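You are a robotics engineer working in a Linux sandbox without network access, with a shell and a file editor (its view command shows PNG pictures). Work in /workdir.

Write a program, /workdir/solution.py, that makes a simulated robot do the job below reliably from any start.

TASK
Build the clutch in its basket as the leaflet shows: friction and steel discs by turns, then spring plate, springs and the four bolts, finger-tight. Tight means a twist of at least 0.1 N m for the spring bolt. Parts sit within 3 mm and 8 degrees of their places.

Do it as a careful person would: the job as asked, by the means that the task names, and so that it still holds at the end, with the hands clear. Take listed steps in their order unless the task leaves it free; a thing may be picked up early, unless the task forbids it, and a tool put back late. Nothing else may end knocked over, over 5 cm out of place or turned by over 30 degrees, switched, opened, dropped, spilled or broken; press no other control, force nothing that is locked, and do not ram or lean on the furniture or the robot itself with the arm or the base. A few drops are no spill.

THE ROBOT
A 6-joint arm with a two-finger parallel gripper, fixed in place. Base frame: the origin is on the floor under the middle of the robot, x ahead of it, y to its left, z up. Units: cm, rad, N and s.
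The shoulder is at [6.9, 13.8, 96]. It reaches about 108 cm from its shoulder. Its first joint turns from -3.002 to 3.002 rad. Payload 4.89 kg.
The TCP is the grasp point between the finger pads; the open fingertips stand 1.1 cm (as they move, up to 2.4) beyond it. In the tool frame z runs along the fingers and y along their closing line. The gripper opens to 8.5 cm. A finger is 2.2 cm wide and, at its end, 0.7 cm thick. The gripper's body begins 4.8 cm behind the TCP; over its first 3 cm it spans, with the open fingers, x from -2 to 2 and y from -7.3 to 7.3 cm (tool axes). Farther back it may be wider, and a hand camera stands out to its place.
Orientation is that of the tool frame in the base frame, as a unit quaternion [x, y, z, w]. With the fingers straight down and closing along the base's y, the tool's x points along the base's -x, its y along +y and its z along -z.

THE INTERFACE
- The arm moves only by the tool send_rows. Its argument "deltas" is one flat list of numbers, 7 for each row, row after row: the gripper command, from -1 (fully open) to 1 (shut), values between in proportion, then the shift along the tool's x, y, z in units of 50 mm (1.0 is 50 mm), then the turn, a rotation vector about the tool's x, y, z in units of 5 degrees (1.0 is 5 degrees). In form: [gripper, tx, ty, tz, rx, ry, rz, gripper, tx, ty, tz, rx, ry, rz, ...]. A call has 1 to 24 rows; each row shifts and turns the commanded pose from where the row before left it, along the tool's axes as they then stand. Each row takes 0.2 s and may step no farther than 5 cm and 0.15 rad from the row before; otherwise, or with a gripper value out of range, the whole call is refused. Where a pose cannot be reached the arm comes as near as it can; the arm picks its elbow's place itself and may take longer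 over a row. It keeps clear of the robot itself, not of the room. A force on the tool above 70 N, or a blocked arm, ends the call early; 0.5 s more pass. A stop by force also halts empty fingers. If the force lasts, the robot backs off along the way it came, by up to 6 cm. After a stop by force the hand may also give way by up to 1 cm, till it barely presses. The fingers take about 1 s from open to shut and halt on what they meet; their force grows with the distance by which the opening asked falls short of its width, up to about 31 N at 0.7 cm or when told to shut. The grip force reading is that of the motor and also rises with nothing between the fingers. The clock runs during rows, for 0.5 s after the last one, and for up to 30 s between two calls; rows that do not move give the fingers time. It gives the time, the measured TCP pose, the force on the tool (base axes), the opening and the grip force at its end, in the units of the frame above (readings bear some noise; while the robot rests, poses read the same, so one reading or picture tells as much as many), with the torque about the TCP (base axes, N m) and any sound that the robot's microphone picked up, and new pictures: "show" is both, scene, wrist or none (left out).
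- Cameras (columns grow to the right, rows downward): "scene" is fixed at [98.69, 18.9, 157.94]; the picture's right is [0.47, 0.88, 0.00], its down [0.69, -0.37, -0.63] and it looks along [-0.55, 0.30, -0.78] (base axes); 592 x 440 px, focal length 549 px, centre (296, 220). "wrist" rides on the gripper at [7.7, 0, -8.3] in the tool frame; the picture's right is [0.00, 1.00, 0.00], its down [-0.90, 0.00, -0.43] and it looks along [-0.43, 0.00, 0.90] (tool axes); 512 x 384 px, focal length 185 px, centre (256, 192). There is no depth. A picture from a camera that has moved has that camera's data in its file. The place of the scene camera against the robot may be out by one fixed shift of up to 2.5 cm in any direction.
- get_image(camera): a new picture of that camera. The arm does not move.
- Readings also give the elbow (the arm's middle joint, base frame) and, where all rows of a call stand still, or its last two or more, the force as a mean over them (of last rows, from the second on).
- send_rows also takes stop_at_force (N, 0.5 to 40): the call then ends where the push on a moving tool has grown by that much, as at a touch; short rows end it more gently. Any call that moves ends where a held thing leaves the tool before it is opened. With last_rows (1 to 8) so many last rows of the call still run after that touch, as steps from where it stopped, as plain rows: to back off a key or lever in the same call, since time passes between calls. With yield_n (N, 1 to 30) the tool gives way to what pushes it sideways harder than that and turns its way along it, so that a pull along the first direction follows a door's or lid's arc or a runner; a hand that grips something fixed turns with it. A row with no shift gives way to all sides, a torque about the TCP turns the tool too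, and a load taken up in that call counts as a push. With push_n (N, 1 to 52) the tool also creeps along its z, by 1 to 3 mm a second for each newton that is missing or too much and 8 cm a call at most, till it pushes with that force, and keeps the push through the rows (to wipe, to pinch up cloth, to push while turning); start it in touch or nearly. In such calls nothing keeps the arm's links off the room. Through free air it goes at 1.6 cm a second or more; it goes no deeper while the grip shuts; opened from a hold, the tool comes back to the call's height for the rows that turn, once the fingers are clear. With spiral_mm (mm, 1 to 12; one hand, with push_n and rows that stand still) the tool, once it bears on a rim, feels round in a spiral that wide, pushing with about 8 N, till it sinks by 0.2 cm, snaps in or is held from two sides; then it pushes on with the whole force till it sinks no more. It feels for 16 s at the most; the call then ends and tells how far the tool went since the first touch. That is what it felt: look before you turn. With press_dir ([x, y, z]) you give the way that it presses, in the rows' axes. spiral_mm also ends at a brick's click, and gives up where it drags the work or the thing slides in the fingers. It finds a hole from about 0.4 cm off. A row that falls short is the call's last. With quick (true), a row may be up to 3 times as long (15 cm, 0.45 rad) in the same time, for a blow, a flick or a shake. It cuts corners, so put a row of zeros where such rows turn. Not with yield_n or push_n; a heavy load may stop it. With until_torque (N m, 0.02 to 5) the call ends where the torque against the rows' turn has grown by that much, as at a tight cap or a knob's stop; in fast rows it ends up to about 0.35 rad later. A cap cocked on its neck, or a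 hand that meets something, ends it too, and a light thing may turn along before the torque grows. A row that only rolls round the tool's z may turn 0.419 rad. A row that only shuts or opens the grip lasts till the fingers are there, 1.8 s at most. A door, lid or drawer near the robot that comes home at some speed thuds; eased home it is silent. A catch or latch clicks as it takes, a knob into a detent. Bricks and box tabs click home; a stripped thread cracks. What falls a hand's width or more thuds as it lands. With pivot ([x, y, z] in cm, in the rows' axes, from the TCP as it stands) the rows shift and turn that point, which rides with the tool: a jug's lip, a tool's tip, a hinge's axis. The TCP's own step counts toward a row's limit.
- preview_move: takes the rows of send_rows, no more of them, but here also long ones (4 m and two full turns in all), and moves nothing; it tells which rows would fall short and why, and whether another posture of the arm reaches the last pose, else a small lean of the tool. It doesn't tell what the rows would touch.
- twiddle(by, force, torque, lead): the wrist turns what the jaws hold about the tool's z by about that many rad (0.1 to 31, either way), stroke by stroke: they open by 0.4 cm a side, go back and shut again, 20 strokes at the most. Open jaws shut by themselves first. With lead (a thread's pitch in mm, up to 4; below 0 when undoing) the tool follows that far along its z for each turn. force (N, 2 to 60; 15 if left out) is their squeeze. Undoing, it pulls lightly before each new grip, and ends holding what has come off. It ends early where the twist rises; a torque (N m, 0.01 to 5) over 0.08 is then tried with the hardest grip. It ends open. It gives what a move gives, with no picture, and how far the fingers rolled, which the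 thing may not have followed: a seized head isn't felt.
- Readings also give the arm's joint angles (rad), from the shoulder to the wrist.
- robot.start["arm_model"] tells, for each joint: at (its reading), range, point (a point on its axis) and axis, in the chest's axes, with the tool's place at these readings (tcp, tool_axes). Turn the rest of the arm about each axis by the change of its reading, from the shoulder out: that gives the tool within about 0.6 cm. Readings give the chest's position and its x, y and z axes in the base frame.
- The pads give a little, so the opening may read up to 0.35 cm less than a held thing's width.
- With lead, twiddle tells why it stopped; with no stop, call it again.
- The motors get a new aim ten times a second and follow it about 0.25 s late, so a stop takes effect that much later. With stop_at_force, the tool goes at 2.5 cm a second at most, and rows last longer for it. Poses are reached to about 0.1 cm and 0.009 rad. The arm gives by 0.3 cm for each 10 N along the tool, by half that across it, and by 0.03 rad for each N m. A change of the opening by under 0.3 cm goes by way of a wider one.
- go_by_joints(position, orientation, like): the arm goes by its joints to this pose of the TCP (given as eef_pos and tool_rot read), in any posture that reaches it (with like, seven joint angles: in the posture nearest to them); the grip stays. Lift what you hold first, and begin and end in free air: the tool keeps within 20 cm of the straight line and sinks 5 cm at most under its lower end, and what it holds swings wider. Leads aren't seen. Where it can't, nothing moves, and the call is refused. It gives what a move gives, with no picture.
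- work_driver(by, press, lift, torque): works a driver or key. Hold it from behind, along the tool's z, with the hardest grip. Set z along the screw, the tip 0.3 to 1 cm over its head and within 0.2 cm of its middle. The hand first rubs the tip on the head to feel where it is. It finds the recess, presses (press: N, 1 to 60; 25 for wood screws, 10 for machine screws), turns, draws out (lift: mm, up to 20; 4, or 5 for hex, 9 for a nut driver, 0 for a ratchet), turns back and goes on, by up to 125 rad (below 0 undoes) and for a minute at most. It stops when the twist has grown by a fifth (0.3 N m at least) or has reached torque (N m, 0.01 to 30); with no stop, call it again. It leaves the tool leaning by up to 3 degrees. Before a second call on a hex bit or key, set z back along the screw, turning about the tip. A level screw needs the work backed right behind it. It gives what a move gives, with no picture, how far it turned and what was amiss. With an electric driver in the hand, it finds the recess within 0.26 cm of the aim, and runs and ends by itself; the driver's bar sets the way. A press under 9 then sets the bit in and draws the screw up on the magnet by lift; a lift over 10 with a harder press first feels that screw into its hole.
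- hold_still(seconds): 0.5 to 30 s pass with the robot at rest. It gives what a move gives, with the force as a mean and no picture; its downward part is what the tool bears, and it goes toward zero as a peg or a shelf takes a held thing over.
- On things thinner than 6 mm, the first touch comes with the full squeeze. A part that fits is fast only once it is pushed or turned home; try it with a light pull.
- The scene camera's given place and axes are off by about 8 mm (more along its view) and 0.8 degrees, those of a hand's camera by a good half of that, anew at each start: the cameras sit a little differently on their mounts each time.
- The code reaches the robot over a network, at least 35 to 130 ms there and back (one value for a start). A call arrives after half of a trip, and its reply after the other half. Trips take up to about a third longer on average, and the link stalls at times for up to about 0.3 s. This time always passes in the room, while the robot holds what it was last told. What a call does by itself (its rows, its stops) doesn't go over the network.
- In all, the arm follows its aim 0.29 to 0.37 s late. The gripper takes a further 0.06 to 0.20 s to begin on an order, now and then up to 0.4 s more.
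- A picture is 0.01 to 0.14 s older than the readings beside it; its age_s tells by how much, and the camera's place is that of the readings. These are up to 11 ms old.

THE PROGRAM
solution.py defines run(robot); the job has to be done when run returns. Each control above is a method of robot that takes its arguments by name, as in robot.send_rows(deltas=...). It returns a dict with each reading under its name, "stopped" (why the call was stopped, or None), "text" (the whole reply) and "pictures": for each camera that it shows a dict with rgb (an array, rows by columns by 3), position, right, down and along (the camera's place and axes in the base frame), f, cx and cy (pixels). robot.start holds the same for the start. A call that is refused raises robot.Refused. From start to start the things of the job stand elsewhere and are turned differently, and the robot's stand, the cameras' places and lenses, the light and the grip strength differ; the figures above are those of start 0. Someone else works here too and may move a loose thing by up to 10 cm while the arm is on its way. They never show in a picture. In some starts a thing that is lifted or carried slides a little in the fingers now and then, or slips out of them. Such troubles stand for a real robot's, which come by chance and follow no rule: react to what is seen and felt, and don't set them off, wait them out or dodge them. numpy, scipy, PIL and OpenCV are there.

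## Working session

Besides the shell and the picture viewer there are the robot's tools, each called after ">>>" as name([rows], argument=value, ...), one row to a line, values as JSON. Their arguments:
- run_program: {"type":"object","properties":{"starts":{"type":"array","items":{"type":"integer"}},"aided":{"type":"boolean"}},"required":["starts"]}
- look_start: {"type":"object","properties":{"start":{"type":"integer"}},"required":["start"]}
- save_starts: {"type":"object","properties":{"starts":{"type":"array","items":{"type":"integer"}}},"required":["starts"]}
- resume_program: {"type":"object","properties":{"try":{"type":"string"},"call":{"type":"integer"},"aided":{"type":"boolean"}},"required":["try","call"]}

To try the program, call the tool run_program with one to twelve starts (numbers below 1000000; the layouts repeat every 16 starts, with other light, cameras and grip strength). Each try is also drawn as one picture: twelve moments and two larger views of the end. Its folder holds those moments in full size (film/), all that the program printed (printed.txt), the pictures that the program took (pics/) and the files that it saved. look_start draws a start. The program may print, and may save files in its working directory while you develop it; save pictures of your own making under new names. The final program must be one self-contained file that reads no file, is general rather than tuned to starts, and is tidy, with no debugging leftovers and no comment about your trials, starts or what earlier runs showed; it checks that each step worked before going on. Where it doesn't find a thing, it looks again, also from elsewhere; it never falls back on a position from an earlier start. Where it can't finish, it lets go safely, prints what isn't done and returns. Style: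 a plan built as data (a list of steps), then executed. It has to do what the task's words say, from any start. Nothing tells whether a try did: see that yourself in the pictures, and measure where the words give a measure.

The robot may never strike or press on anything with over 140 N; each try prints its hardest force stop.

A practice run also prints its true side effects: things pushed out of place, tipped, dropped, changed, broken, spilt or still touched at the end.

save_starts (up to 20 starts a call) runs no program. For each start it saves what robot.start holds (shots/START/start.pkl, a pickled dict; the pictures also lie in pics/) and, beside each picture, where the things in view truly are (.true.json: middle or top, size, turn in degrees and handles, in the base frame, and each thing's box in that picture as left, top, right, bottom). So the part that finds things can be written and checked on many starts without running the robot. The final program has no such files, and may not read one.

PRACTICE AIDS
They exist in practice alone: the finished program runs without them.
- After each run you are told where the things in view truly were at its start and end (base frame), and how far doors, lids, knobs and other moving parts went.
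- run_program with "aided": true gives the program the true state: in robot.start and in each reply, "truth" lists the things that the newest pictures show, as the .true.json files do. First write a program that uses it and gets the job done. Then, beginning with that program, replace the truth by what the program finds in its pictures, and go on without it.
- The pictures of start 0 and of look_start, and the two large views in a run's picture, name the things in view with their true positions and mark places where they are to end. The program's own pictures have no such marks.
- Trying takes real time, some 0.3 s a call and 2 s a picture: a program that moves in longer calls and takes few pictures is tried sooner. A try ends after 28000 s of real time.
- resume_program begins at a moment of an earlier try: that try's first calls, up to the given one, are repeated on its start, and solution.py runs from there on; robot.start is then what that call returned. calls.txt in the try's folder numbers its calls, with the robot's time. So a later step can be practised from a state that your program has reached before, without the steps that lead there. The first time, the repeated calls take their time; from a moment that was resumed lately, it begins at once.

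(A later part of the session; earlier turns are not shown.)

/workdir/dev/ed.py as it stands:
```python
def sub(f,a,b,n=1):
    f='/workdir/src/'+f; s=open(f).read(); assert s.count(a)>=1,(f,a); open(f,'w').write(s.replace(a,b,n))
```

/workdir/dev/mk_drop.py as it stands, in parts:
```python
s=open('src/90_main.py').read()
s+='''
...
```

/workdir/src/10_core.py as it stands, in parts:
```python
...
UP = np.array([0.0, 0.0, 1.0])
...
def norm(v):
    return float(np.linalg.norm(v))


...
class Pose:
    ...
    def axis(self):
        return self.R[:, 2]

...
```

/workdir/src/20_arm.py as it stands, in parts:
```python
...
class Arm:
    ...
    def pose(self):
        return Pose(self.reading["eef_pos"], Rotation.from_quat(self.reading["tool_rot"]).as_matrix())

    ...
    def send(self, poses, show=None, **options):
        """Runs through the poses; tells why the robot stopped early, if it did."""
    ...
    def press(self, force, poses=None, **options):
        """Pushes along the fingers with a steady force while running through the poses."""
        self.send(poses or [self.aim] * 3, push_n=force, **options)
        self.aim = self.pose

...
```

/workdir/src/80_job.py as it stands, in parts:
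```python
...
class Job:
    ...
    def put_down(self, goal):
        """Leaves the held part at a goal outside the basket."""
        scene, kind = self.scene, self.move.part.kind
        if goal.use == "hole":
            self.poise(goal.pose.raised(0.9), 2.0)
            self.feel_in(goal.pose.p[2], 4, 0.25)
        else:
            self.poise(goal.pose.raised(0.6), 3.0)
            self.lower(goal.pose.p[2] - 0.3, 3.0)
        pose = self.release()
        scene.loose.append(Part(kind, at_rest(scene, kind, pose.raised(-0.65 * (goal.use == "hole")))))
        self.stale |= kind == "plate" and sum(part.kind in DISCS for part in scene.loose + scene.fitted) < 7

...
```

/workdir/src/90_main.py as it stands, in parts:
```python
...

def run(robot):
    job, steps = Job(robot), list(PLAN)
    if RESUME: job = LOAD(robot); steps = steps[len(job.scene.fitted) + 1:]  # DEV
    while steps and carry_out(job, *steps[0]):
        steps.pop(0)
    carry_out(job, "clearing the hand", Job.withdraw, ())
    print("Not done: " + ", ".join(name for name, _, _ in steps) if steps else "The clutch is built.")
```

```bash
cd /workdir && cat src/10_core.py src/15_hand.py src/70_plan.py
```

```text
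"""Builds a multi-plate clutch in its basket: discs by turns, spring plate, springs and finger-tight bolts.

The hand camera is calibrated on the discs and then finds every part. Each part is looked at closely, gripped
(by way of a resting place if it lies badly), measured again in the fingers, felt into its seat and checked there.
Units are cm, rad and N. The plan is at the end of the file.
"""
import functools
import itertools
import math

import cv2
import numpy as np
from scipy.spatial.transform import Rotation

PI = math.pi
UP = np.array([0.0, 0.0, 1.0])


class Trouble(Exception):
    """A step did not go as planned."""


# ---------------------------------------------------------------- geometry

def unit(v):
    v = np.asarray(v, float)
    return v / (np.linalg.norm(v, axis=-1, keepdims=True) + 1e-12)


def norm(v):
    return float(np.linalg.norm(v))


def wrap(angle, period=2 * PI):
    return (angle + period / 2) % period - period / 2


def heading(angle):
    """Level unit vector(s) at the given angle(s) from the x axis."""
    angle = np.asarray(angle, float)
    return np.stack([np.cos(angle), np.sin(angle), np.zeros_like(angle)], -1)


def bearing(v):
    return math.atan2(v[1], v[0])


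def turn(rotvec):
    return cv2.Rodrigues(np.asarray(rotvec, float))[0]


def rotvec_of(matrix):
    return Rotation.from_matrix(matrix).as_rotvec()


def swing(a, b):
    """Rotation vector of the shortest turn from direction a to direction b."""
    axis = np.cross(a, b)
    if norm(axis) < 1e-9:
        return np.zeros(3) if a @ b > 0 else PI * unit(np.cross(a, [0.6, 0.8, 0.0]))
    return unit(axis) * math.atan2(norm(axis), a @ b)


class Pose:
    """A rigid transform: position p and axes R (as columns)."""

    def __init__(self, p=(0, 0, 0), R=None):
        self.p = np.array(p, float)
        self.R = np.eye(3) if R is None else np.array(R, float)

    def __call__(self, points):
        return np.asarray(points, float) @ self.R.T + self.p

    def __matmul__(self, other):
        return Pose(self(other.p), self.R @ other.R)

    def inv(self):
        return Pose(-self.p @ self.R, self.R.T)

    def moved(self, shift):
        return Pose(self.p + shift, self.R)

    def raised(self, dz):
        return self.moved(dz * UP)

    def at_height(self, z):
        return self.raised(z - self.p[2])

    def nudged(self, x):
        """Shifted by x[:3] and turned about its own origin by x[3:6], both in outer axes."""
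        return Pose(self.p + x[:3], turn(x[3:6]) @ self.R)

    def spun(self, angle):
        return Pose(self.p, self.R @ turn(angle * UP))

    def pitched(self, angle):
        return Pose(self.p, self.R @ turn([0, angle, 0]))

    @property
    def axis(self):
        return self.R[:, 2]

    @property
    def yaw(self):
        return bearing((turn(swing(self.axis, UP)) @ self.R)[:, 0])

    @property
    def tilt(self):
        return math.acos(np.clip(self.R[2, 2], -1, 1))


def level(p, yaw=0.0):
    return Pose(p, turn(yaw * UP))


def fingers_down(yaw, lean=0.0):
    """Tool axes with the camera towards yaw; a positive lean lifts the camera's side."""
    c, s = math.cos(yaw), math.sin(yaw)
    return np.array([[c, s, 0], [s, -c, 0], [0, 0, -1.0]]) @ turn([0, lean, 0])


def tip_reach(width):
    """How far the fingertips stand beyond the TCP at an opening."""
    return math.sqrt(5.72 ** 2 - (width / 2 - 0.6) ** 2) - 3.29


# ---------------------------------------------------------------- pictures

class View:
    """One picture with the camera's reported pose; `fix` corrects that pose."""

    def __init__(self, picture, fix=None, width=None):
        self.rgb = np.asarray(picture["rgb"], np.float32)
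        axes = np.array([picture["right"], picture["down"], picture["along"]], float).T
        self.given = Pose(picture["position"], Rotation.from_matrix(axes).as_matrix())
        self.f = float(picture["f"])
        self.centre = np.array([picture["cx"] - 0.5, picture["cy"] - 0.5])
        self.fix = fix or Pose()
        self.width = width
        self.free = np.ones(self.rgb.shape[:2], np.uint8)
        self.tool = None

    @property
    def pose(self):
        return self.given @ self.fix

    def project(self, points, pose=None):
        pose = pose or self.pose
        q = (np.asarray(points, float) - pose.p) @ pose.R
        return self.centre + self.f * q[..., :2] / np.maximum(q[..., 2:], 0.5)

    def rays(self, pixels):
        xy = (np.asarray(pixels, float) - self.centre) / self.f
        return unit(np.concatenate([xy, np.ones_like(xy[..., :1])], -1) @ self.pose.R.T)

    def on_plane(self, pixels, z):
        rays, eye = self.rays(pixels), self.pose.p
        return eye + rays * (z - eye[2]) / np.minimum(rays[..., 2:], -1e-3)

    def sample(self, image, pixels, mode=cv2.INTER_LINEAR):
        pixels = np.clip(pixels, -1000, 2000).astype(np.float32)
        flat = pixels.reshape(-1, pixels.shape[-2], 2)
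        values = cv2.remap(image, flat[..., 0], flat[..., 1], mode)
        return values.reshape(pixels.shape[:-1] + image.shape[2:])

    def sees(self, pixels):
        return self.sample(self.free, pixels, cv2.INTER_NEAREST) > 0


class Grid:
    """A square level raster; rows run along y, columns along x."""

    def __init__(self, centre, half, step):
        self.step, self.n = step, 2 * int(half / step) + 1
        self.origin = np.asarray(centre[:2], float) - (self.n // 2) * step

    def points(self, z):
        ticks = np.arange(self.n) * self.step
        x, y = np.meshgrid(self.origin[0] + ticks, self.origin[1] + ticks)
        return np.stack([x, y, np.full_like(x, z)], -1)

    def cell(self, points):
        return (np.asarray(points)[..., :2] - self.origin) / self.step

    def point(self, column, row, z):
        return np.array([*(self.origin + self.step * np.array([column, row])), z])

    def rectify(self, view, z, image=None):
        """The picture laid on the plane at height z, and where it is valid."""
        pixels = view.project(self.points(z))
        return view.sample(view.rgb if image is None else image, pixels), view.sees(pixels)


def chroma(rgb):
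    """Red over green and green over blue as logarithms: free of brightness."""
    logs = np.log(np.maximum(rgb, 0) + 6.0)
    return logs[..., 0] - logs[..., 1], logs[..., 1] - logs[..., 2]


# ---------------------------------------------------------------- the hand's shape

def finger_pieces(width):
    """Convex pieces of both fingers: (half width along tool x, outline in tool y and z)."""
    h, t = width / 2, tip_reach(width)
    shut = 0.8 * (1 - width / 8.5)
    knuckle = np.array([3.06 + 3.17 * math.cos(shut - 0.12), -8.35 + 3.17 * math.sin(shut - 0.12)])

    def link(a, b, radius):
        rim = radius * heading(np.arange(8) * PI / 4)[:, :2]
        return np.vstack([rim + a, rim + b])

    half = [(1.1, [h, t] + np.array([[0, 0], [0.75, 0], [0.75, -3.75], [0, -3.75]])),
            (0.85, [h, t] + np.array([[0.7, -0.58], [1.3, -0.58], [1.45, -1.0], [1.9, -3.75], [0.7, -3.75]])),
            (1.35, [h, t] + np.array([[0.1, -3.75], [1.9, -3.75], [3.1, -4.8], [3.1, -5.6], [0.1, -5.0]])),
            (1.95, link([1.32, -7.75], [h + 0.75, t - 4.45], 0.65)),
            (1.35, link(knuckle, [h + 2.55, t - 5.1], 0.65))]
    return half + [(x, outline * [-1, 1]) for x, outline in half]


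def prism(half, outline):
    return np.vstack([np.insert(outline, 0, x, axis=1) for x in (-half, half)])


def hand_mask(view):
    """Which pixels of the hand camera's picture the hand itself leaves free."""
    covered = np.zeros(view.rgb.shape[:2], np.uint8)
    palm = (3.75, np.array([[-3.75, -6.6], [3.75, -6.6], [3.75, -8.5], [-3.75, -8.5]]))
    for half, outline in finger_pieces(view.width) + [palm]:
        pixels = view.project(view.tool(prism(half, outline)))
        cv2.fillConvexPoly(covered, cv2.convexHull(np.rint(pixels).astype(np.int32)), 1)
    free = 1 - cv2.dilate(covered, np.ones((3, 3), np.uint8))
    free[:1], free[-1:], free[:, :1], free[:, -1:] = 0, 0, 0, 0
    return free


@functools.lru_cache(maxsize=None)
def finger_points(width):
    """Points on the surface of both fingers and of the palm between them, in the tool frame."""
    points = []
    for half, outline in finger_pieces(width) + [(2.0, np.array([[-2.5, -4.8], [2.5, -4.8], [3.5, -8], [-3.5, -8]]))]:
        spacing = 0.38 if half < 1.2 else 1.0
        corners = cv2.convexHull(outline.astype(np.float32))[:, 0]
        border = np.vstack([np.linspace(a, b, math.ceil(norm(b - a) / spacing), endpoint=False)
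                            for a, b in zip(corners, np.roll(corners, -1, 0))])
        points += [np.insert(border, 0, x, axis=1) for x in np.linspace(-half, half, 5 if half < 1.2 else 3)]
    return np.vstack(points)


# ---------------------------------------------------------------- choosing grips and places

class Grip:
    """A way to hold a part: the tool's pose in the part's frame. Only a `true` grip is fit for the basket."""

    def __init__(self, point, axes, width, beyond, cost=0.0, true=False, play=0.7, squeeze=OPEN, slack=0.27):
        self.pose = Pose(point + axes[:, 2] * (beyond - tip_reach(width)), axes)
        self.width, self.opening, self.squeeze, self.slack = width, width + play, squeeze, slack
        self.cost, self.true = cost, true


def disc_grips(kind):
    """Across the ring, at a tab or between tabs or teeth, so that the fingers can pass between the posts."""
    holds = [(0.0, 4.45, 1.42)] if kind == "steel" else [(0.0, 4.97, 1.95), (PI / 6, 4.57, 1.22)]
    stances = [(0, 0.55, 0.0), (0, 0.35, 1.5), (0, 0.02, 5.0), (-0.35, 0.35, 0.0), (0.35, 0.35, 0.0)]
    for (angle, radius, width), (lean, depth, cost), skew, side in itertools.product(
            holds, stances, (0, -0.06, 0.06, -0.12, 0.12), (-1, 1)):
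        yield Grip(radius * heading(angle + skew) - THICKNESS[kind] * UP,
                   fingers_down(angle + skew + side * PI / 2, lean), width, depth,
                   cost + 10 * abs(skew), not lean, 0.7, 0.6 if depth > 0.1 else 0.3)


def plate_grips():
    """By the knob; leaning fingers reach farther."""
    for yaw, lean in itertools.product(np.arange(4) * PI / 8, (0, -0.25, 0.25, -0.5, 0.5, -0.75, 0.75, -0.95, 0.95)):
        axes = fingers_down(yaw, lean)
        point = (0.3 + 1.1 * abs(math.sin(lean))) * UP + 0.7 * axes[:, 2] * [1, 1, 0]
        yield Grip(point, axes, 2.2, 0.0, abs(lean), not yaw and not lean, 1.0)


def side_grips(height, width, pitches):
    """Across a round part, with the fingers pointing along its axis or at an angle to it."""
    for pitch, yaw, aside, beyond in itertools.product(pitches, (0, PI), (0, -0.55, 0.55), (0.55, 0.3)):
        axes = turn([0, pitch, 0]) @ fingers_down(yaw)
        yield Grip(height * UP + aside * axes[:, 0], axes, width, beyond, abs(aside) + 3 * (0.55 - beyond))


def end_grips(middle, length):
    """From end to end of a lying part."""
    for yaw, aside in itertools.product((0, PI), (0, -0.55, 0.55)):
        axes = turn([PI / 2, 0, 0]) @ fingers_down(yaw)
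        yield Grip(middle * UP + aside * axes[:, 0], axes, length, 0.3, 3.0 + abs(aside), play=0.6)


def spring_grips():
    for height, aside in itertools.product((0.0, 0.5), (0.0, -0.45, 0.45)):
        yield Grip(np.array([aside, 0, height]), fingers_down(0), 1.65, 0.0, 2 * (height + abs(aside)), True, 0.9)
    yield from side_grips(0.15, 1.65, -np.radians([20, 35, 45, 55, 70, 90]))
    yield from end_grips(0.0, 2.5)


def bolt_grips():
    yield Grip(0.35 * UP, fingers_down(0), 1.33, 0.0, 0.0, True, 0.8)
    yield from side_grips(0.1, 1.9, -np.radians([15, 30, 45, 60, 75, 90, 105, 120, 135, 150, 180]))
    yield from end_grips(-0.05, 2.3)


def rough_grips(part):
    """From any side, on as much of a small part as can be reached; the part may turn as the fingers shut."""
    points = np.vstack([radius * RIM + z * UP for _, radius, bottom, top in SHAPES[part.kind]
                        for z in np.linspace(bottom, top, 6)])
    for yaw, lean, aside, depth in itertools.product(
            np.arange(24) * PI / 12, (0, -0.3, 0.3, -0.6, 0.6), (0, -0.5, 0.5, -1, 1, -1.5, 1.5), (0.8, 0.6)):
        axes = part.pose.R.T @ fingers_down(yaw, lean)
        x, y, z = (points @ axes).T
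        between = np.abs(x - aside) < 1.1
        if between.any() and np.ptp(x[between]) > 0.55:
            tips = z[between].min() + depth * min(np.ptp(z[between]), 1.7)
            y = y[between & (z < tips + 0.2)]
            yield Grip(axes @ [aside, (y.max() + y.min()) / 2, tips], axes, np.ptp(y), 0.0,
                       3 * abs(aside) + 2 * np.ptp(y) - 5 * depth + 4, play=0.5, slack=np.ptp(y) - 0.2)


GRIPS = {"friction": list(disc_grips("friction")), "steel": list(disc_grips("steel")), "plate": list(plate_grips()),
         "spring": list(spring_grips()), "bolt": list(bolt_grips())}


def symmetries(part):
    """The poses that are the same to this part."""
    if part.kind not in SMALL:
        return [part.pose.spun(angle) for angle in np.arange(0, 2 * PI - 0.01, PITCH[part.kind])]
    axes = [part.pose.axis] + [-part.pose.axis] * (part.kind == "spring" and part.pose.tilt > 1.0)
    poses = [level(part.pose.p, bearing(axis)).pitched(math.acos(np.clip(axis[2], -1, 1))) for axis in axes]
    return [pose.spun(angle) for pose in poses for angle in np.arange(24) * PI / 12]


class Goal:
    """Where a part may be let go. The cost stands for the work that is still to do from there."""

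    def __init__(self, pose, cost, use):
        self.pose, self.cost, self.use = pose, cost, use


def lowest(kind, pose):
    """How far a part's lowest point lies below its origin."""
    return -min((rim @ pose.R.T)[:, 2].min() for rim in rims(kind))


def basket_goals(scene, kind):
    """The next place in the basket, at a height where the hand must still be clear."""
    if kind in SMALL:
        post = next(p for p in scene.frame(POSTS) if not scene.fitted_at(kind, p))
        place, step = level(post + (POST_TOP + {"spring": -1.25, "bolt": 0.8}[kind]) * UP, scene.frame.yaw), PI / 12
    else:
        place, step = scene.frame.raised(WALL_TOP + (0.3 if kind == "plate" else 1.45)), PITCH[kind]
    return [Goal(place.spun(angle), 0.0, "basket") for angle in np.arange(0, 2 * PI - 0.01, step)]


def free_spots(arm, scene, part, spots, room):
    """The spots that no other part is near and that the hand can reach from straight above, nearest first."""
    others = [solid for other in scene.loose if other is not part for solid in other.solids()]
    footprint = np.vstack([np.zeros((1, 3))] + [share * room * RIM for share in (0.4, 0.7, 1.0)])
    column = np.vstack([footprint + z * UP for z in np.arange(-1, 3.1, 0.4)])
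    spots = [spot for spot in spots if all(solid.gaps(spot.p + column).min() > 0.3 for solid in others)
             and arm.reach.solve(Pose(spot.p + 6 * UP, fingers_down(0)))[0] > 6]
    return sorted(spots, key=lambda spot: norm(spot.p - part.pose.p) + norm(spot.p - scene.frame.p))


# How a small part may be put down: its tilt, and the cost of bringing it upright from there.
ATTITUDES = {"spring": [(0, 10), (-0.2, 11), (0.2, 11), (PI / 2, 25)],
             "bolt": [(0.95, 20), (2.0, 30), (2.25, 31), (0, 35)]}


def rest_goals(arm, scene, part):
    """Places to put a part down, to get it out of the way or to take it again in a better grip."""
    kind, goals = part.kind, []
    if kind not in SMALL:
        for rank, slot in enumerate(free_spots(arm, scene, part, scene.slots(), 6.0)):
            if norm(slot.p - part.pose.p) > 2:
                goals += [Goal(slot.raised(THICKNESS[kind]).spun(angle), 10 + 0.3 * rank, "rest")
                          for angle in np.arange(12) * PI / 6]
        return goals
    yaws = np.arange(12) * PI / 6
    if kind == "bolt":
        for rank, hole in enumerate(free_spots(arm, scene, part, scene.holes(), 1.2)[:2]):
            goals += [Goal(hole.raised(0.65).spun(yaw), 10 + 0.3 * rank, "hole") for yaw in yaws]
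    for rank, spot in enumerate(free_spots(arm, scene, part, scene.clearings(), 3.0)[:5]):
        for (tilt, cost), yaw in itertools.product(ATTITUDES[kind], yaws):
            pose = spot.spun(yaw).pitched(tilt)
            goals.append(Goal(pose.raised(lowest(kind, pose)), cost + 0.1 * rank, "rest"))
    return goals


def dump_goals(arm, scene, part):
    """Clear spots where a small part can be left tilted just as it is."""
    poses = [Pose(spot.p, turn(yaw * UP) @ part.pose.R) for yaw in np.arange(8) * PI / 4
             for spot in free_spots(arm, scene, part, scene.clearings(), 3.0)[:5]]
    return [Goal(pose.raised(lowest(part.kind, pose) + 0.2), 36, "rest") for pose in poses]


def lying_on(scene, part):
    """The loose parts that a lift of this one would disturb."""
    points = part.pose(part.points())
    swept = np.vstack([points + rise * UP for rise in np.arange(0.3, 3.0, 0.25)])
    return [other for other in scene.loose if other is not part and norm(other.pose.p - part.pose.p) < 13
            and (other.kind in SMALL or part.kind not in SMALL or other.pose.p[2] > part.pose.p[2])
            and not (part.kind == "plate" and other.kind in DISCS and other.pose.p[2] < part.pose.p[2])
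            and (part.kind not in SMALL or other.kind not in SMALL)
            and min(solid.gaps(swept).min() for solid in other.solids()) < (0.1 if part.kind not in SMALL else -0.1)]


class Move:
    """One part's way from where it lies (`start`, one of its symmetries) to a goal, in one grip."""

    def __init__(self, part, start, grip, goal, cost, blockers):
        self.part, self.start, self.grip, self.goal, self.cost, self.blockers = part, start, grip, goal, cost, blockers

    @property
    def tool(self):
        return self.start @ self.grip.pose


class Planner:
    """Weighs grips and goals for one part by the room and the reach that they leave the hand."""

    def __init__(self, arm, scene, part):
        self.arm, self.scene, self.part = arm, scene, part
        self.fixed = scene.fixtures() + scene.fence()
        self.others = [other for other in scene.loose if other is not part]

    def awkwardness(self, tool):
        lean = math.acos(np.clip(-tool.axis[2], -1, 1))
        if lean > 1.15 or abs(tool.R[2, 1]) > 0.55:
            return math.inf
        cost = lean ** 2 + 4 * tool.R[2, 1] ** 2 + 0.25 * (1 + tool.R[:, 0] @ self.scene.frame.R[:, 1])
        for miss in self.scene.misses:
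            turned = np.r_[tool.axis - miss.axis, np.cross(tool.R[:, 1], miss.R[:, 1])]
            apart = np.r_[(tool.p - miss.p) / 0.6, turned / 0.3]
            cost += 8 * math.exp(-apart @ apart)
        return cost

    def hindrance(self, tool, opening):
        """What the hand's room costs at a pose, and the loose parts that are in its way."""
        if not (self.arm.reach.allows(tool) and self.arm.reach.allows(tool.raised(2.5), 0.0)):
            return math.inf, []
        points, radii = self.arm.body(tool, opening)
        gap, cost = crowding(points, radii, self.fixed)
        if gap < -0.01:
            return math.inf, []
        cost, blockers = cost + 2 * max(0.0, 1 - self.arm.reach.solve(tool)[0] / 5), []
        for other in self.others:
            if np.linalg.norm(points - other.pose.p, axis=1).min() < 15:
                gap, more = crowding(points, radii, other.solids())
                if gap < (-0.2 if other.kind in SMALL else 0.0):
                    blockers.append(other)
                cost += 16 - 10 * max(gap, -1) if other in blockers else 2 * more
        return cost, blockers

    def cheapest(self, options, opening, bound=math.inf):
        """Of (cost, tool pose, item), the item that is best in all, as (cost, item, blockers)."""
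        best = bound, None, []
        rated = [(cost + self.awkwardness(tool), tool, item) for cost, tool, item in options]
        for base, tool, item in sorted(rated, key=lambda option: option[0]):
            if base >= best[0]:
                break
            cost, blockers = self.hindrance(tool, opening)
            if base + cost < best[0]:
                best = base + cost, item, blockers
        return best

    def move(self, goals):
        """The cheapest way to one of the goals, or else just out of a tight spot; None if there is neither."""
        part = self.part
        best = self.weigh(GRIPS[part.kind], symmetries(part), goals, None)
        if part.kind in SMALL and (not best or best.cost > 36):
            best = self.weigh(rough_grips(part), [part.pose], dump_goals(self.arm, self.scene, part), best)
        return best

    def weigh(self, grips, starts, goals, best):
        for grip in sorted(grips, key=lambda g: g.cost + 10 * (not g.true)):
            bound = (best.cost if best else math.inf) - grip.cost
            usable = [goal for goal in goals if goal.cost < bound and (grip.true or goal.use != "basket")]
            if not usable:
                continue
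            picks = [(0.0, start @ grip.pose, start) for start in starts]
            pick, start, blockers = self.cheapest(picks, grip.opening, bound - min(goal.cost for goal in usable))
            if start:
                places = [(goal.cost, goal.pose @ grip.pose, goal) for goal in usable]
                place, goal, more = self.cheapest(places, grip.opening, bound - pick)
                if goal:
                    blockers = lying_on(self.scene, self.part) + blockers + more
                    best = Move(self.part, start, grip, goal, grip.cost + pick + place, blockers)
        return best
```

```bash
cd /workdir && cat dev/ed.py && cat dev/f.sh && cat src/05_dev.py && ls runs | tail -30 && . dev/f.sh && f 041_start117 600 1200 200 | head -150
```

```text
def sub(f,a,b,n=1):
    f='/workdir/src/'+f; s=open(f).read(); assert s.count(a)>=1,(f,a); open(f,'w').write(s.replace(a,b,n))
f () 
{ 
    grep "^##" runs/$1*/trace.txt | cut -c4- | grep -vE "^  (free)" | awk -v a=$2 -v b=$3 '/^plan|^search/{t=$2} t>=a && t<=b {printf "%s%s", (/^  / ? " |" : "\n"), $0}' | sed 's/  */ /g;s/the tool went since the first touch//g;s/spiral_mm/sp/g;s/ lean 0 0 tilt 0 \[\]//;s/the twist at the wrist rose to the torque asked for/TQ/g;s/ None//g;s/twiddle/tw/g' | cut -c1-${4:-600}
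}
import pickle, io as _io, glob as _glob, time as _time  # DEV
_KEPT = []  # DEV
def TRACE(*a):  # DEV
    with open('trace.txt', 'a') as f: print(*a, file=f)  # DEV
def LOG(*a):  # DEV
    TRACE('##', *a)  # DEV
def KEEP(picture, arm):  # DEV
    _KEPT.append(1)  # DEV
    TRACE('picture', len(_KEPT) - 1, arm.reading['time'])  # DEV
    pickle.dump(dict(picture=picture, tool=(arm.pose.p, arm.pose.R), width=arm.width, fix=(arm.fix.p, arm.fix.R), gains=arm.gains, truth=arm.reading.get('truth'), time=arm.reading['time']), open('v%03d.pkl' % (len(_KEPT) - 1), 'wb'))  # DEV
def _flat(o, memo):  # DEV
    if isinstance(o, (list, tuple)): return type(o)(_flat(x, memo) for x in o) if type(o) in (list, tuple) else None  # DEV
    if isinstance(o, dict): return {k: _flat(v, memo) for k, v in o.items()}  # DEV
    if type(o).__name__ in ('Job', 'Arm', 'Reach', 'Scene', 'Part', 'Pose', 'Grip', 'Move', 'Goal'):  # DEV
        if id(o) not in memo: memo[id(o)] = {'__c': type(o).__name__, **{k: _flat(v, memo) for k, v in vars(o).items() if k not in ('robot', 'reading', 'views')}}  # DEV
        return memo[id(o)]  # DEV
    return o  # DEV
def _unflat(o, memo):  # DEV
    if isinstance(o, (list, tuple)): return type(o)(_unflat(x, memo) for x in o)  # DEV
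    if isinstance(o, dict) and '__c' in o:  # DEV
        if id(o) not in memo:  # DEV
            memo[id(o)] = x = object.__new__(globals()[o['__c']]); vars(x).update({k: _unflat(v, memo) for k, v in o.items() if k != '__c'})  # DEV
        return memo[id(o)]  # DEV
    return {k: _unflat(v, memo) for k, v in o.items()} if isinstance(o, dict) else o  # DEV
def SAVE(job):  # DEV
    pickle.dump(_flat(job, {}), open('state_%07.1f.pkl' % job.arm.reading['time'], 'wb'))  # DEV
def LOAD(robot):  # DEV
    if not RESUME: return None  # DEV
    job = _unflat(pickle.loads(RESUME), {}); job.arm.robot, job.arm.reading = robot, robot.start  # DEV
    return job  # DEV
RESUME = None  # DEV
036_start95
037_start88
037_start93
038_start100
038_start101
038_start102
038_start103
038_start104
038_start105
038_start106
038_start107
038_start96
038_start97
038_start98
038_start99
039_start102
040_start108
040_start109
040_start110
040_start111
040_start112
040_start113
040_start114
040_start115
040_start116
040_start117
040_start118
040_start119
041_start111
041_start117

plan 738.5 bolt [ 0.6 -25.7 1.2] basket 0.0 w 1.33 | refit bolt [0.04 0.06 0. ] tilt 0 0.0 share 0.86 1.03
plan 747.1 bolt [ 0.6 -25.6 1.2] basket 0.0 w 1.33 | took [-0.07 -0.04 0.05] 1.2 | in hand [ 0.05 0. -0. ] [-0. 0. -0.] 0.54 1.2 | lowered 0.46 [-1.5, 0.1, 0.1] | press {} [] | lowered 0.37 [-2.9, -0.
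plan 942.5 bolt [ 8.7 -23.7 1. ] rest 22.4 w 1.9 lean 5 51 tilt 54 [] | refit bolt [ 0.03 0.07 -0.01] tilt 110 110.0 share 0.78 0.93
plan 958.6 bolt [ 8.7 -23.6 1. ] rest 22.4 w 1.9 lean 5 51 tilt 54 [] | took [-0.04 -0.02 0.01] 1.88 | in hand [ 0.02 -0. -0.08] [-0. 0. -0.] 0.46 1.88
plan 983.4 bolt [ 19.4 -17.6 1.4] hole 17.4 w 1.9 lean 13 60 tilt 0 [] | refit bolt [ 0.16 0.01 -0.01] tilt 60 60.2 share 0.73 0.92
plan 1002.9 bolt [ 19.6 -17.6 1.4] hole 19.2 w 1.9 lean 13 60 tilt 0 [] | took [-0.13 -0.03 -0.05] 1.88 | in hand [-0.01 0. -0.03] [-0. -0. 0.] 0.58 1.88 | lowered 0.59 [0.6, -0.5, -0.2] | press {} []
plan 1030.0 bolt [ 8.6 -16.9 1.9] basket 0.2 w 1.33 | refit bolt [0.08 0.08 0. ] tilt 0 0.0 share 0.82 1.03
plan 1041.0 bolt [ 8.7 -16.8 1.9] basket 0.2 w 1.33 | took [ 0.03 -0.08 -0.03] 1.17 | in hand [-0.01 -0. 0. ] [-0. -0. 0.] 0.4 1.17 | lowered 0.44 [-0.6, 0.2, -0.9] | press {} [] | lowered -0.11 [-2.7
```

```bash
cd /workdir && grep -n "hole" runs/041_start117/trace.txt | head; awk '/plan 1002.9/{p=1} p{print; n++} n>45{exit}' runs/041_start117/trace.txt | cut -c1-200; grep -n " 10[012][0-9]\.[0-9]" runs/041_start117/calls.txt | head -40 | cut -c1-160; cat dev/build.py; ls dev
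```

```text
694:## plan 983.4 bolt [ 19.4 -17.6   1.4] hole 17.4 w 1.9 lean 13 60 tilt 0 []
706:## plan 1002.9 bolt [ 19.6 -17.6   1.4] hole 19.2 w 1.9 lean 13 60 tilt 0 []
817:## plan 1266.3 bolt [-19.2 -12.    1.4] hole 16.5 w 1.9 lean 45 15 tilt 0 []
827:## plan 1284.3 bolt [-19.1 -11.8   1.4] hole 16.6 w 1.9 lean 45 15 tilt 0 []
## plan 1002.9 bolt [ 19.6 -17.6   1.4] hole 19.2 w 1.9 lean 13 60 tilt 0 []
send 1006.4 [63.18 56.14 81.73] [63.11, 56.14, 81.68] [-0.9, -0.5, -0.1] 3.3999999999999995 3.44  
settled 0 [0.067 0.005 0.047]
send 1009.1 [63.18 56.14 77.51] [63.05, 56.11, 77.45] [1.4, -0.2, 0.0] 3.3999999999999995 3.44  
settled 0 [0.127 0.035 0.057]
send 1010.6 [63.18 56.14 77.51] [63.05, 56.11, 77.46] [0.6, 0.2, 0.2] 0.0 1.88  
##   took [-0.13 -0.03 -0.05] 1.88
send 1012.0 [63.18 56.14 79.51] [63.03, 56.1, 79.48] [0.1, -0.8, -0.3] 0.0 1.88  
send 1016.9 [49.06 57.26 80.92] [49.01, 57.11, 80.94] [-1.4, 0.2, 0.0] 0.0 1.88  
picture 92 1016.9
##   in hand [-0.01  0.   -0.03] [-0. -0.  0.] 0.58 1.88
send 1018.5 [49.07 57.25 78.94] [49.04, 57.15, 79.01] [-0.3, 0.3, -0.1] 0.0 1.88  
send 1019.6 [49.09 57.33 78.89] [48.94, 57.21, 78.9] [0.4, -0.6, 0.1] 0.0 1.88  
send 1020.7 [49.18 57.36 78.92] [49.08, 57.2, 78.92] [-0.1, 0.0, 0.7] 0.0 1.88  
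settled 2 [-0.013  0.053  0.019]
send 1022.1 [49.18 57.36 77.84] [49.04, 57.23, 78.63] [0.6, -0.5, -0.2] 0.0 1.88 stopped in row 4: the force on the tool changed by as much as was asked; the commanded pose now lies on the row's line,
##   lowered 0.59 [0.6, -0.5, -0.2]
send 1023.4 [49.04 57.23 78.63] [49.23, 57.18, 78.63] [-2.6, 0.6, 2.1] 0.0 1.88  
##   press {} []
##   lowered 0.59 [-2.6, 0.6, 2.1]
send 1027.5 [49.23 57.18 78.63] [50.33, 56.76, 78.04] [0.3, 1.4, 1.3] 0.0 1.88 stopped in row 3: it sank and bears again, or is held from two sides; the commanded pose is now the measured one 
##   press {'spiral_mm': 3} ['the tool went since the first touch: [1.08, -0.41, -0.59]']
##   lowered 0.0 [0.3, 1.4, 1.3]
send 1028.7 [50.33 56.76 78.04] [50.33, 56.77, 78.03] [0.0, 0.1, 0.4] 2.53 2.57  
send 1030.0 [50.33 56.76 81.04] [50.27, 56.71, 81.03] [0.0, 0.0, -0.3] 2.53 2.57  
## plan 1030.0 bolt [  8.6 -16.9   1.9] basket 0.2 w 1.33 lean 0 0 tilt 0 []
send 1035.6 [43.18 61.48 82.47] [43.11, 61.47, 82.51] [-0.2, -0.1, -1.0] 2.13 2.17  
picture 93 1035.6
send 1038.3 [60.64 61.48 82.47] [60.49, 61.46, 82.71] [-0.5, 0.7, -0.5] 2.13 2.17  
resync [ 0.02  0.15 -0.24] [ 0.004  0.001 -0.   ]
picture 94 1038.3
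send 1041.0 [51.79 56.15 81.38] [51.96, 56.15, 81.24] [0.2, 0.2, -0.2] 2.13 2.17  
resync [ 0.   -0.17  0.14] [-0.004 -0.001  0.001]
picture 95 1041.0
##   free 0.9 0.03 0.82
##   refit bolt [0.08 0.08 0.  ] tilt 0 0.0 share 0.82 1.03
## plan 1041.0 bolt [  8.7 -16.8   1.9] basket 0.2 w 1.33 lean 0 0 tilt 0 []
send 1042.5 [51.87 56.24 81.38] [51.95, 56.28, 81.34] [0.6, 0.1, 0.4] 2.9299999999999997 2.98  
settled 0 [-0.082 -0.044  0.043]
send 1044.6 [51.87 56.24 78.64] [51.91, 56.35, 78.5] [0.5, -0.9, -0.2] 2.9299999999999997 2.98  
send 1045.7 [51.84 56.16 78.74] [51.91, 56.16, 78.62] [-0.6, -0.1, -0.3] 2.9299999999999997 2.98  
settled 1 [-0.042  0.076  0.022]
send 1047.3 [51.84 56.16 78.74] [51.9, 56.16, 78.61] [0.2, 0.2, 0.0] 0.0 1.17  
##   took [ 0.03 -0.08 -0.03] 1.17
send 1048.6 [51.84 56.16 80.74] [51.91, 56.19, 80.64] [0.6, -0.6, -0.5] 0.0 1.17  
send 1051.3 [41.39 71.11 87.96] [41.45, 71.17, 87.88] [0.9, 0.1, -0.1] 0.0 1.17  
339:339 1000.0 s send_rows
340:340 1002.9 s send_rows
341:341 1006.4 s send_rows
342:342 1009.1 s send_rows
343:343 1010.6 s send_rows
344:344 1012.0 s send_rows
345:345 1016.9 s send_rows
346:346 1018.5 s send_rows
347:347 1019.6 s send_rows
348:348 1020.7 s send_rows
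349:349 1022.1 s send_rows
350:350 1023.4 s send_rows
351:351 1027.5 s send_rows
352:352 1028.7 s send_rows
"""build.py [main] [--resume run time] [--final]"""
import sys,glob,re
a=sys.argv[1:]
main=a[0] if a and not a[0].startswith('--') else None
fs=sorted(glob.glob('/workdir/src/*.py'))
if main: fs=[f for f in fs if '/9' not in f]+[main]
s=''.join(open(f).read() for f in fs)
if '--resume' in a:
    run,t=a[a.index('--resume')+1:][:2]; run=glob.glob('/workdir/runs/'+run+'*')[0]
    f=min(glob.glob(run+'/state_*.pkl'),key=lambda f:abs(float(f[-11:-4])-float(t))); t=float(f[-11:-4])
    s=s.replace('RESUME = None','RESUME = '+repr(open(f,'rb').read()))
    calls=[l.split() for l in open(run+'/calls.txt')]; c=min(calls,key=lambda c:abs(float(c[1])-t))
    print('resume',run.split('/')[-1],'call',c[0],c[1],'state',t)
if '--final' in a:
    s=''.join(l for l in s.splitlines(True) if not l.rstrip().endswith('# DEV'))
open('/workdir/solution.py','w').write(s); compile(s,'solution.py','exec'); print(len(s.splitlines()),'lines')
ba.py
base.py
baskets.pkl
build.py
cal0.npy
cals.pkl
ed.py
f.sh
final_040.py
fits
flat.pkl
geo.py
lib.py
lint.py
log.sh
main_blk.py
main_drop.py
main_e1.py
main_e2.py
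main_exp.py
main_gap.py
main_slip.py
main_survey.py
main_tq.py
main_tq2.py
meas.py
meas2.py
mk_drop.py
mont.py
scene_12.pkl
scene_14.pkl
scene_17.pkl
scene_18.pkl
scene_19.pkl
scene_20.pkl
scene_23.pkl
scene_24.pkl
scene_26.pkl
scene_27.pkl
scene_31.pkl
scene_5.pkl
t_b0.py
t_b1.py
t_b2.py
t_cal.py
t_cal2.py
t_cal3.py
t_f.py
t_feat.py
t_feat1.py
t_fing.py
t_fits.py
t_hard.py
t_hold.py
t_ins.py
t_lean.py
t_list.py
t_list2.py
t_plan.py
t_s.py
t_scene.py
t_spring.py
t_stock.py
t_tight.py
t_x.py
topng.py
```

```bash
cd /workdir && python3 - <<'E'
exec(open('dev/ed.py').read())
sub('20_arm.py','''        """Pushes along the fingers with a steady force while running through the poses."""
        self.send(poses or [self.aim] * 3, push_n=force, **options)
''','''        """Pushes straight down with a steady force while running through the poses."""
        if self.aim.axis[2] > -0.99:
            options["press_dir"] = (-UP @ self.aim.R).tolist()
        self.send(poses or [self.aim] * 3, push_n=force, **options)
''')
sub('80_job.py','''        self.stale |= kind == "plate" and sum(''','''        self.stale |= norm((pose.p - goal.pose.p)[:2]) > 0.5
        self.stale |= kind == "plate" and sum(''')
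E
python3 dev/build.py --resume 041_start117 983.4; cat src/55_stock.py | sed -n 1,174p
```

```text
resume 041_start117 call 336 983.4 state 983.4
2148 lines


# ---------------------------------------------------------------- finding the loose parts

STOCK = {"friction": 4, "steel": 3, "plate": 1, "spring": 4, "bolt": 4}
NAMES = {"friction": "friction disc", "steel": "steel disc", "plate": "spring plate", "spring": "spring",
         "bolt": "bolt"}
DISCS, FLAT, SMALL = ("friction", "steel"), ("plate", "friction", "steel"), ("spring", "bolt")
RESTS = {"spring": (0.0, PI / 2, PI), "bolt": (0.0, 1.05, 1.92, PI)}


def blots_of(scene, views, part, in_hand=False):
    """The pictures' patches of a small part's colour, without those of the other known parts."""
    blots = [Blots(view, part.kind, None if in_hand else scene.hider(part, part.pose.p)) for view in views]
    for other in scene.loose + scene.fitted:
        if other is not part and other.kind == part.kind:
            for b in blots:
                b.strike(other.pose, part.pose)
    return blots


def supported(scene, kind, pose):
    """A small part's pose, set onto what it seems to stand on."""
    solids = scene.fixtures() + [solid for part in scene.loose if part.kind not in SMALL for solid in part.solids()]
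    solids, rises, found = [solid for solid in solids if solid.gaps(pose.p) < 3], np.arange(-0.4, 0.41, 0.02), []
    for rim in map(pose, rims(kind)):
        feet = rim[rim[:, 2] < rim[:, 2].min() + 0.03]
        points = 0.75 * feet + 0.25 * feet.mean(0) + rises[:, None, None] * UP
        sunk = np.any([np.zeros(len(rises))] + [(solid.gaps(points) < 0).any(1) for solid in solids], 0)
        if sunk[0] and not sunk[-1]:
            found.append(rises[sunk][-1] + 0.01)
    return pose.raised(max(found, default=0.0))


def afloat(scene, kind, pose, gap=0.6):
    """Whether nothing is near enough to bear a part in this pose."""
    points = pose(Part(kind, pose).points())
    return min(solid.gaps(points).min() for solid in scene.solids()) > gap


def at_rest(scene, kind, pose):
    """The pose, set exactly to the way such a part rests where it nearly is so."""
    if kind in SMALL:
        tilt = min(RESTS[kind], key=lambda rest: abs(rest - pose.tilt))
        if abs(tilt - pose.tilt) > 0.33:
            return pose
        tilt = 0.0 if kind == "spring" and tilt == PI else tilt
        return supported(scene, kind, level(pose.p, bearing(pose.axis)).pitched(tilt))
    for floor in (RAIL_TOP, BOARD[3], 0.0):
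        z = scene.z + floor + THICKNESS[kind]
        if pose.tilt < 0.05 and abs(pose.p[2] - z) < (0.2 if kind in DISCS else 0.1):
            return level(pose.p, pose.yaw).at_height(z)
    return pose


def refit(scene, views, part):
    """A loose part's pose from close pictures, and whether the last of them shows it there."""
    kind, fixed = part.kind, [1e-5] * 6
    if kind in SMALL:
        blots = blots_of(scene, views, part)
        pose, share = fit_blots(blots, part.pose)
        if share < 0.65 or part.pose.tilt > 0.3:
            pose, share = max((pose, share + 0.02), fit_afresh(blots, pose.p), key=lambda fit: fit[1])
        LOG('  free', round(math.degrees(pose.tilt), 1), (at_rest(scene, kind, pose).p - pose.p).round(2)[2], round(share, 2))  # DEV
        pose = at_rest(scene, kind, pose)
        pose = fit_blots(blots, pose, (1, 1, *fixed[:4]), (0.3,), np.eye(3))[0]
        last = fit_blots(blots[-1:], pose, fixed, (0.3,))[1] + 0.2
    else:
        hidden = scene.hider(part, part.pose.p)
        pose, share = fit_flat(views, kind, part.pose, (0.5, 0.5, 0.2, 0.05, 0.05), hidden=hidden)
        last = fit_outline(views[-1:], OUTLINES[kind], pose, fixed, (1.5,), hidden)[1] + 0.1
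        pose = at_rest(scene, kind, pose)
    LOG('  refit', kind, (pose.p - part.pose.p).round(2), 'tilt', round(math.degrees(part.pose.tilt)), round(math.degrees(pose.tilt), 1), 'share', round(share, 2), round(last, 2))  # DEV
    return pose, min(share, last) > 0.42


def fit_flat(views, kind, pose, spread, known=False, hidden=None):
    if kind == "plate":
        return fit_plate(views, pose, spread, known, hidden)
    return fit_disc(views, kind, pose, spread, known, hidden)


def level_leads(scene, views, kind, heights):
    """Poses in which the pictures suggest a level disc or plate, best first."""
    grid, leads = Grid(scene.frame([0, -8, 0]), 50, 0.33), []
    points = grid.points(0)
    allowed = scene.contains(points.reshape(-1, 3)).reshape(grid.n, grid.n)
    off_axis = np.linalg.norm((points - scene.frame.p)[..., :2], axis=2)
    for height in heights:
        z = scene.z + height
        if kind == "plate":
            score = plate_scores(views, grid, z)
        else:
            score = np.sort([ring_scores(view, grid, z)[kind] for view in views], 0)[-3:].mean(0)
        leads += peaks(score * allowed * (off_axis > 8 * (height < WALL_TOP)), grid, z, 0.25, 3, STOCK[kind] + 2)
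    return [level(point) for _, point in sorted(leads, key=lambda lead: -lead[0])]


def leaning_leads(scene, views, kind):
    """Poses round the basket in which the pictures suggest a tilted disc or plate, best first."""
    grid, pad, layers = Grid(scene.frame([0, -8, 0]), 27, 0.4), 16, 22
    heights = scene.z + 1.5 + grid.step * np.arange(-pad, layers + pad)
    volume = np.array([mosaic(views, grid, z, brownness if kind == "friction" else greyness, 1) for z in heights])
    centres = np.array([grid.points(z)[pad:-pad, pad:-pad] for z in heights[pad:-pad]])
    allowed = scene.frame.inv()(centres)[..., 1] < 11.5
    for part in scene.loose:
        allowed &= np.linalg.norm((centres - part.pose.p)[..., :2], axis=-1) > 4
    bands = [(0.5, 2.8), (0.5, 4.5), (-1, 6.1)] if kind == "plate" else [(-0.5, 3.3), (1, 4.62), (-0.5, 6.0)]
    size, leads = grid.n - 2 * pad, []
    for tilt in np.arange(0.2, 1.5, 0.2):
        borne = allowed & (centres[..., 2] > scene.z + DISC_RADIUS * math.sin(tilt) - 0.5)
        for yaw in np.linspace(0, 2 * PI, int(28 * math.sin(tilt)) + 1, endpoint=False):
            pose = level([0, 0, 0], yaw).pitched(tilt)
            score = borne * sum(weight * volume[z:z + layers, y:y + size, x:x + size] for weight, radius in bands
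                                for x, y, z in np.rint(pose(radius * RIM) / grid.step).astype(int) + pad)
            leads.append((score.max(), pose.moved(centres.reshape(-1, 3)[score.argmax()])))
    return [pose for _, pose in sorted(leads, key=lambda lead: -lead[0])]


def colour_match(views, kind, pose, hidden):
    """How clearly the colour of a disc or plate in this pose ends at its rim, from 0 to 1."""
    feature, full = (brownness, 0.3) if kind == "friction" else (greyness, 0.7)
    means = []
    for radius in (4.65, 5.9):
        points, warmths = pose(radius * heading(repeated(48, [0]))), []
        for view in views:
            pixels = view.project(points)
            warmths.extend(sum(chroma(view.sample(view.rgb, pixels)))[view.sees(pixels) & ~hidden(view, points)] / 2)
        means.append(feature(np.array(warmths)).sum() / max(len(warmths), 20))
    return float(np.clip((means[0] - means[1]) / full, 0, 1))


def find_flat(scene, views, kind, leads, least):
    """Adds the missing discs or plate of one kind to the scene where fits from these leads bear them out."""
    def is_new(pose):
        return (all(norm(pose.p - part.pose.p) > 2.5 for part in scene.loose_of(kind))
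                and all(norm(pose.p - part.pose.p) > 0.6 for part in scene.fitted))

    fits = []
    for lead in list(filter(is_new, leads))[:24]:
        near, hidden = sorted(views, key=lambda view: norm(view.pose.p - lead.p))[:5], scene.hider(None, lead.p)
        pose, share = fit_flat(near, kind, lead, (0.6, 0.6, 0.5, 0.2, 0.2), hidden=hidden)
        fits.append((pose, share * colour_match(near, kind, pose, hidden)))
        TRACE('flat', kind, scene.frame.inv()(lead.p).round(1), round(math.degrees(lead.tilt)), scene.frame.inv()(fits[-1][0].p).round(2), round(math.degrees(fits[-1][0].tilt)), round(fits[-1][1], 2))  # DEV
    for pose, merit in sorted(fits, key=lambda fit: -fit[1]):
        if merit > least and scene.missing(kind) and is_new(pose) and not afloat(scene, kind, pose, 1.2):
            scene.loose.append(Part(kind, at_rest(scene, kind, pose)))


def find_furniture(scene, views):
    """Finds the boards and the holder, keeping what was known if the pictures show fewer."""
    grid = Grid(scene.frame([0, -8, 0]), 50, 0.4)
    for known, box, count, period in ((scene.boards, BOARD, 2, PI / 2), (scene.holders, HOLDER, 1, PI)):
        found = find_boxes(views, grid, scene.z, box, count)
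        if len(found) >= len(known):
            known[:] = [scene.aligned(pose, period) for pose in found]


def take_stock(scene, views):
    """Finds all that stands on the bench anew."""
    find_furniture(scene, views)
    scene.loose = []
    for kind in filter(scene.missing, FLAT):
        find_flat(scene, views, kind, level_leads(scene, views, kind, [RAIL_TOP + THICKNESS[kind]]), 0.5)
    for kind in filter(scene.missing, FLAT):
        leads = level_leads(scene, views, kind, [0.5, 1.8, 2.8, 4.2, 5.9, 7.2, 8.5])[:12]
        find_flat(scene, views, kind, leads + leaning_leads(scene, views, kind), 0.37)
    for kind in filter(scene.missing, SMALL):
        fitted = [part.pose for part in scene.fitted if part.kind == kind]
        heights = scene.z + np.arange(0.7, 10.0 if scene.fitted else 4.3, 0.3)
        found = find_small(views, kind, heights, scene.contains, fitted, scene.hider(None, scene.frame.p, 60))
        found = sorted((fit for fit in found if not afloat(scene, kind, fit[0])), key=lambda fit: -fit[1])
        TRACE('small', kind, [(p.p.round(1), round(math.degrees(p.tilt)), round(q, 2)) for p, q in found])  # DEV
        scene.loose += [Part(kind, at_rest(scene, kind, pose)) for pose, _ in found[:scene.missing(kind)]]
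```

>>> resume_program(try="041_start117", call=336)

```text
start 117: the program crashed; ended at 983 s after 0 calls; force stops 0; side effects: none; picture: runs/042_start117/film.png
truly, at the start (base frame, cm): friction disc middle [23.8, 58.9, 75.5], turned -1.0 degrees; toothed steel disc middle [62.6, 58.2, 75.5], turned 7.0 degrees; friction disc middle [9.4, 59.1, 75.5], turned 21.0 degrees; toothed steel disc middle [76.9, 57.9, 75.5], turned 20.0 degrees; friction disc middle [24.0, 73.3, 75.5], turned 43.0 degrees; toothed steel disc middle [62.8, 72.7, 75.5], turned 29.0 degrees; friction disc middle [9.6, 73.5, 75.5], turned 65.0 degrees; spring plate middle [64.3, 63.0, 76.6], turned 17.0 degrees; clutch spring middle [26.9, 58.5, 76.6], turned -130.0 degrees; clutch spring middle [40.6, 60.4, 77.1], turned 7.0 degrees; clutch spring middle [47.5, 63.8, 77.1], turned -38.0 degrees; clutch spring middle [51.5, 60.6, 77.1], turned -39.0 degrees; spring bolt middle [37.3, 48.5, 75.1], turned -146.0 degrees; spring bolt middle [41.6, 52.6, 75.8], turned -44.0 degrees; spring bolt middle [43.7, 47.3, 75.1], turned -23.0 degrees; spring bolt middle [51.8, 49.3, 75.0], turned 140.0 degrees
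truly, at the end (base frame, cm): friction disc middle [43.0, 73.0, 79.0], turned -60.0 degrees; spring plate middle [43.0, 73.0, 80.2], turned -1.0 degrees; clutch spring middle [44.9, 71.1, 80.9], turned -80.0 degrees; clutch spring middle [41.3, 74.9, 80.9], turned 46.0 degrees; clutch spring middle [45.0, 74.8, 80.9], turned -80.0 degrees; clutch spring middle [41.3, 71.1, 80.9], turned -120.0 degrees; spring bolt middle [44.9, 74.8, 82.2], turned -150.0 degrees; spring bolt middle [42.9, 50.5, 75.0], turned 134.0 degrees; spring bolt middle [41.2, 74.8, 82.2], turned -31.0 degrees; spring bolt middle [62.7, 55.4, 75.4], turned 158.0 degrees; disc board middle [69.8, 65.2, 74.7], turned -1.0 degrees; bolt holder middle [43.2, 58.3, 75.4], turned 7.0 degrees
Traceback (most recent call last):
  File "solution.py", line 2143, in run
    job, steps = Job(robot), list(PLAN)
                 ~~~^^^^^^^
  File "solution.py", line 1670, in __init__
    self.arm = Arm(robot)
               ~~~^^^^^^^
  File "solution.py", line 331, in __init__
    self.mount = self.pose.inv() @ View(robot.start["pictures"]["wrist"]).given
                                        ~~~~~~~~~~~~~~~~~~~~~~~^^^^^^^^^
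KeyError: 'wrist'
```

```bash
cd /workdir && python3 - <<'E'
exec(open('dev/ed.py').read())
sub('90_main.py','''def run(robot):
''','''def run(robot):
    if RESUME: robot.start = dict(robot.start, pictures=robot.get_image(camera="wrist")["pictures"])  # DEV
''')
E
python3 dev/build.py --resume 041_start117 983.4
```

```text
resume 041_start117 call 336 983.4 state 983.4
2149 lines
```

>>> resume_program(try="041_start117", call=336)

```text
start 117: the program ran to its end; ended at 1542 s after 113 calls; force stops 0; side effects: none; picture: runs/043_start117/film.png
truly, at the start (base frame, cm): friction disc middle [23.8, 58.9, 75.5], turned -1.0 degrees; toothed steel disc middle [62.6, 58.2, 75.5], turned 7.0 degrees; friction disc middle [9.4, 59.1, 75.5], turned 21.0 degrees; toothed steel disc middle [76.9, 57.9, 75.5], turned 20.0 degrees; friction disc middle [24.0, 73.3, 75.5], turned 43.0 degrees; toothed steel disc middle [62.8, 72.7, 75.5], turned 29.0 degrees; friction disc middle [9.6, 73.5, 75.5], turned 65.0 degrees; spring plate middle [64.3, 63.0, 76.6], turned 17.0 degrees; clutch spring middle [26.9, 58.5, 76.6], turned -130.0 degrees; clutch spring middle [40.6, 60.4, 77.1], turned 7.0 degrees; clutch spring middle [47.5, 63.8, 77.1], turned -38.0 degrees; clutch spring middle [51.5, 60.6, 77.1], turned -39.0 degrees; spring bolt middle [37.3, 48.5, 75.1], turned -146.0 degrees; spring bolt middle [41.6, 52.6, 75.8], turned -44.0 degrees; spring bolt middle [43.7, 47.3, 75.1], turned -23.0 degrees; spring bolt middle [51.8, 49.3, 75.0], turned 140.0 degrees
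truly, at the end (base frame, cm): friction disc middle [43.0, 73.0, 79.0], turned -60.0 degrees; friction disc middle [43.1, 73.0, 78.5], turned -120.0 degrees; spring plate middle [43.0, 73.0, 80.2], turned -1.0 degrees; clutch spring middle [44.9, 71.0, 80.9], turned -80.0 degrees; clutch spring middle [41.3, 74.9, 80.9], turned 46.0 degrees; clutch spring middle [45.0, 74.8, 80.9], turned -80.0 degrees; clutch spring middle [41.3, 71.1, 80.9], turned -120.0 degrees; spring bolt middle [44.9, 74.8, 82.2], turned -150.0 degrees; spring bolt middle [44.9, 71.1, 82.2], turned 43.0 degrees; spring bolt middle [41.2, 74.8, 82.2], turned -31.0 degrees; spring bolt middle [41.2, 71.1, 82.1], turned 150.0 degrees; bolt holder middle [43.4, 58.5, 75.4], turned 7.0 degrees; clutch leaflet middle [29.8, 94.8, 87.3], turned 0.0 degrees; disc board middle [69.8, 65.2, 74.7], turned -1.0 degrees; disc board middle [16.7, 66.2, 74.7], turned -1.0 degrees
The clutch is built.
```

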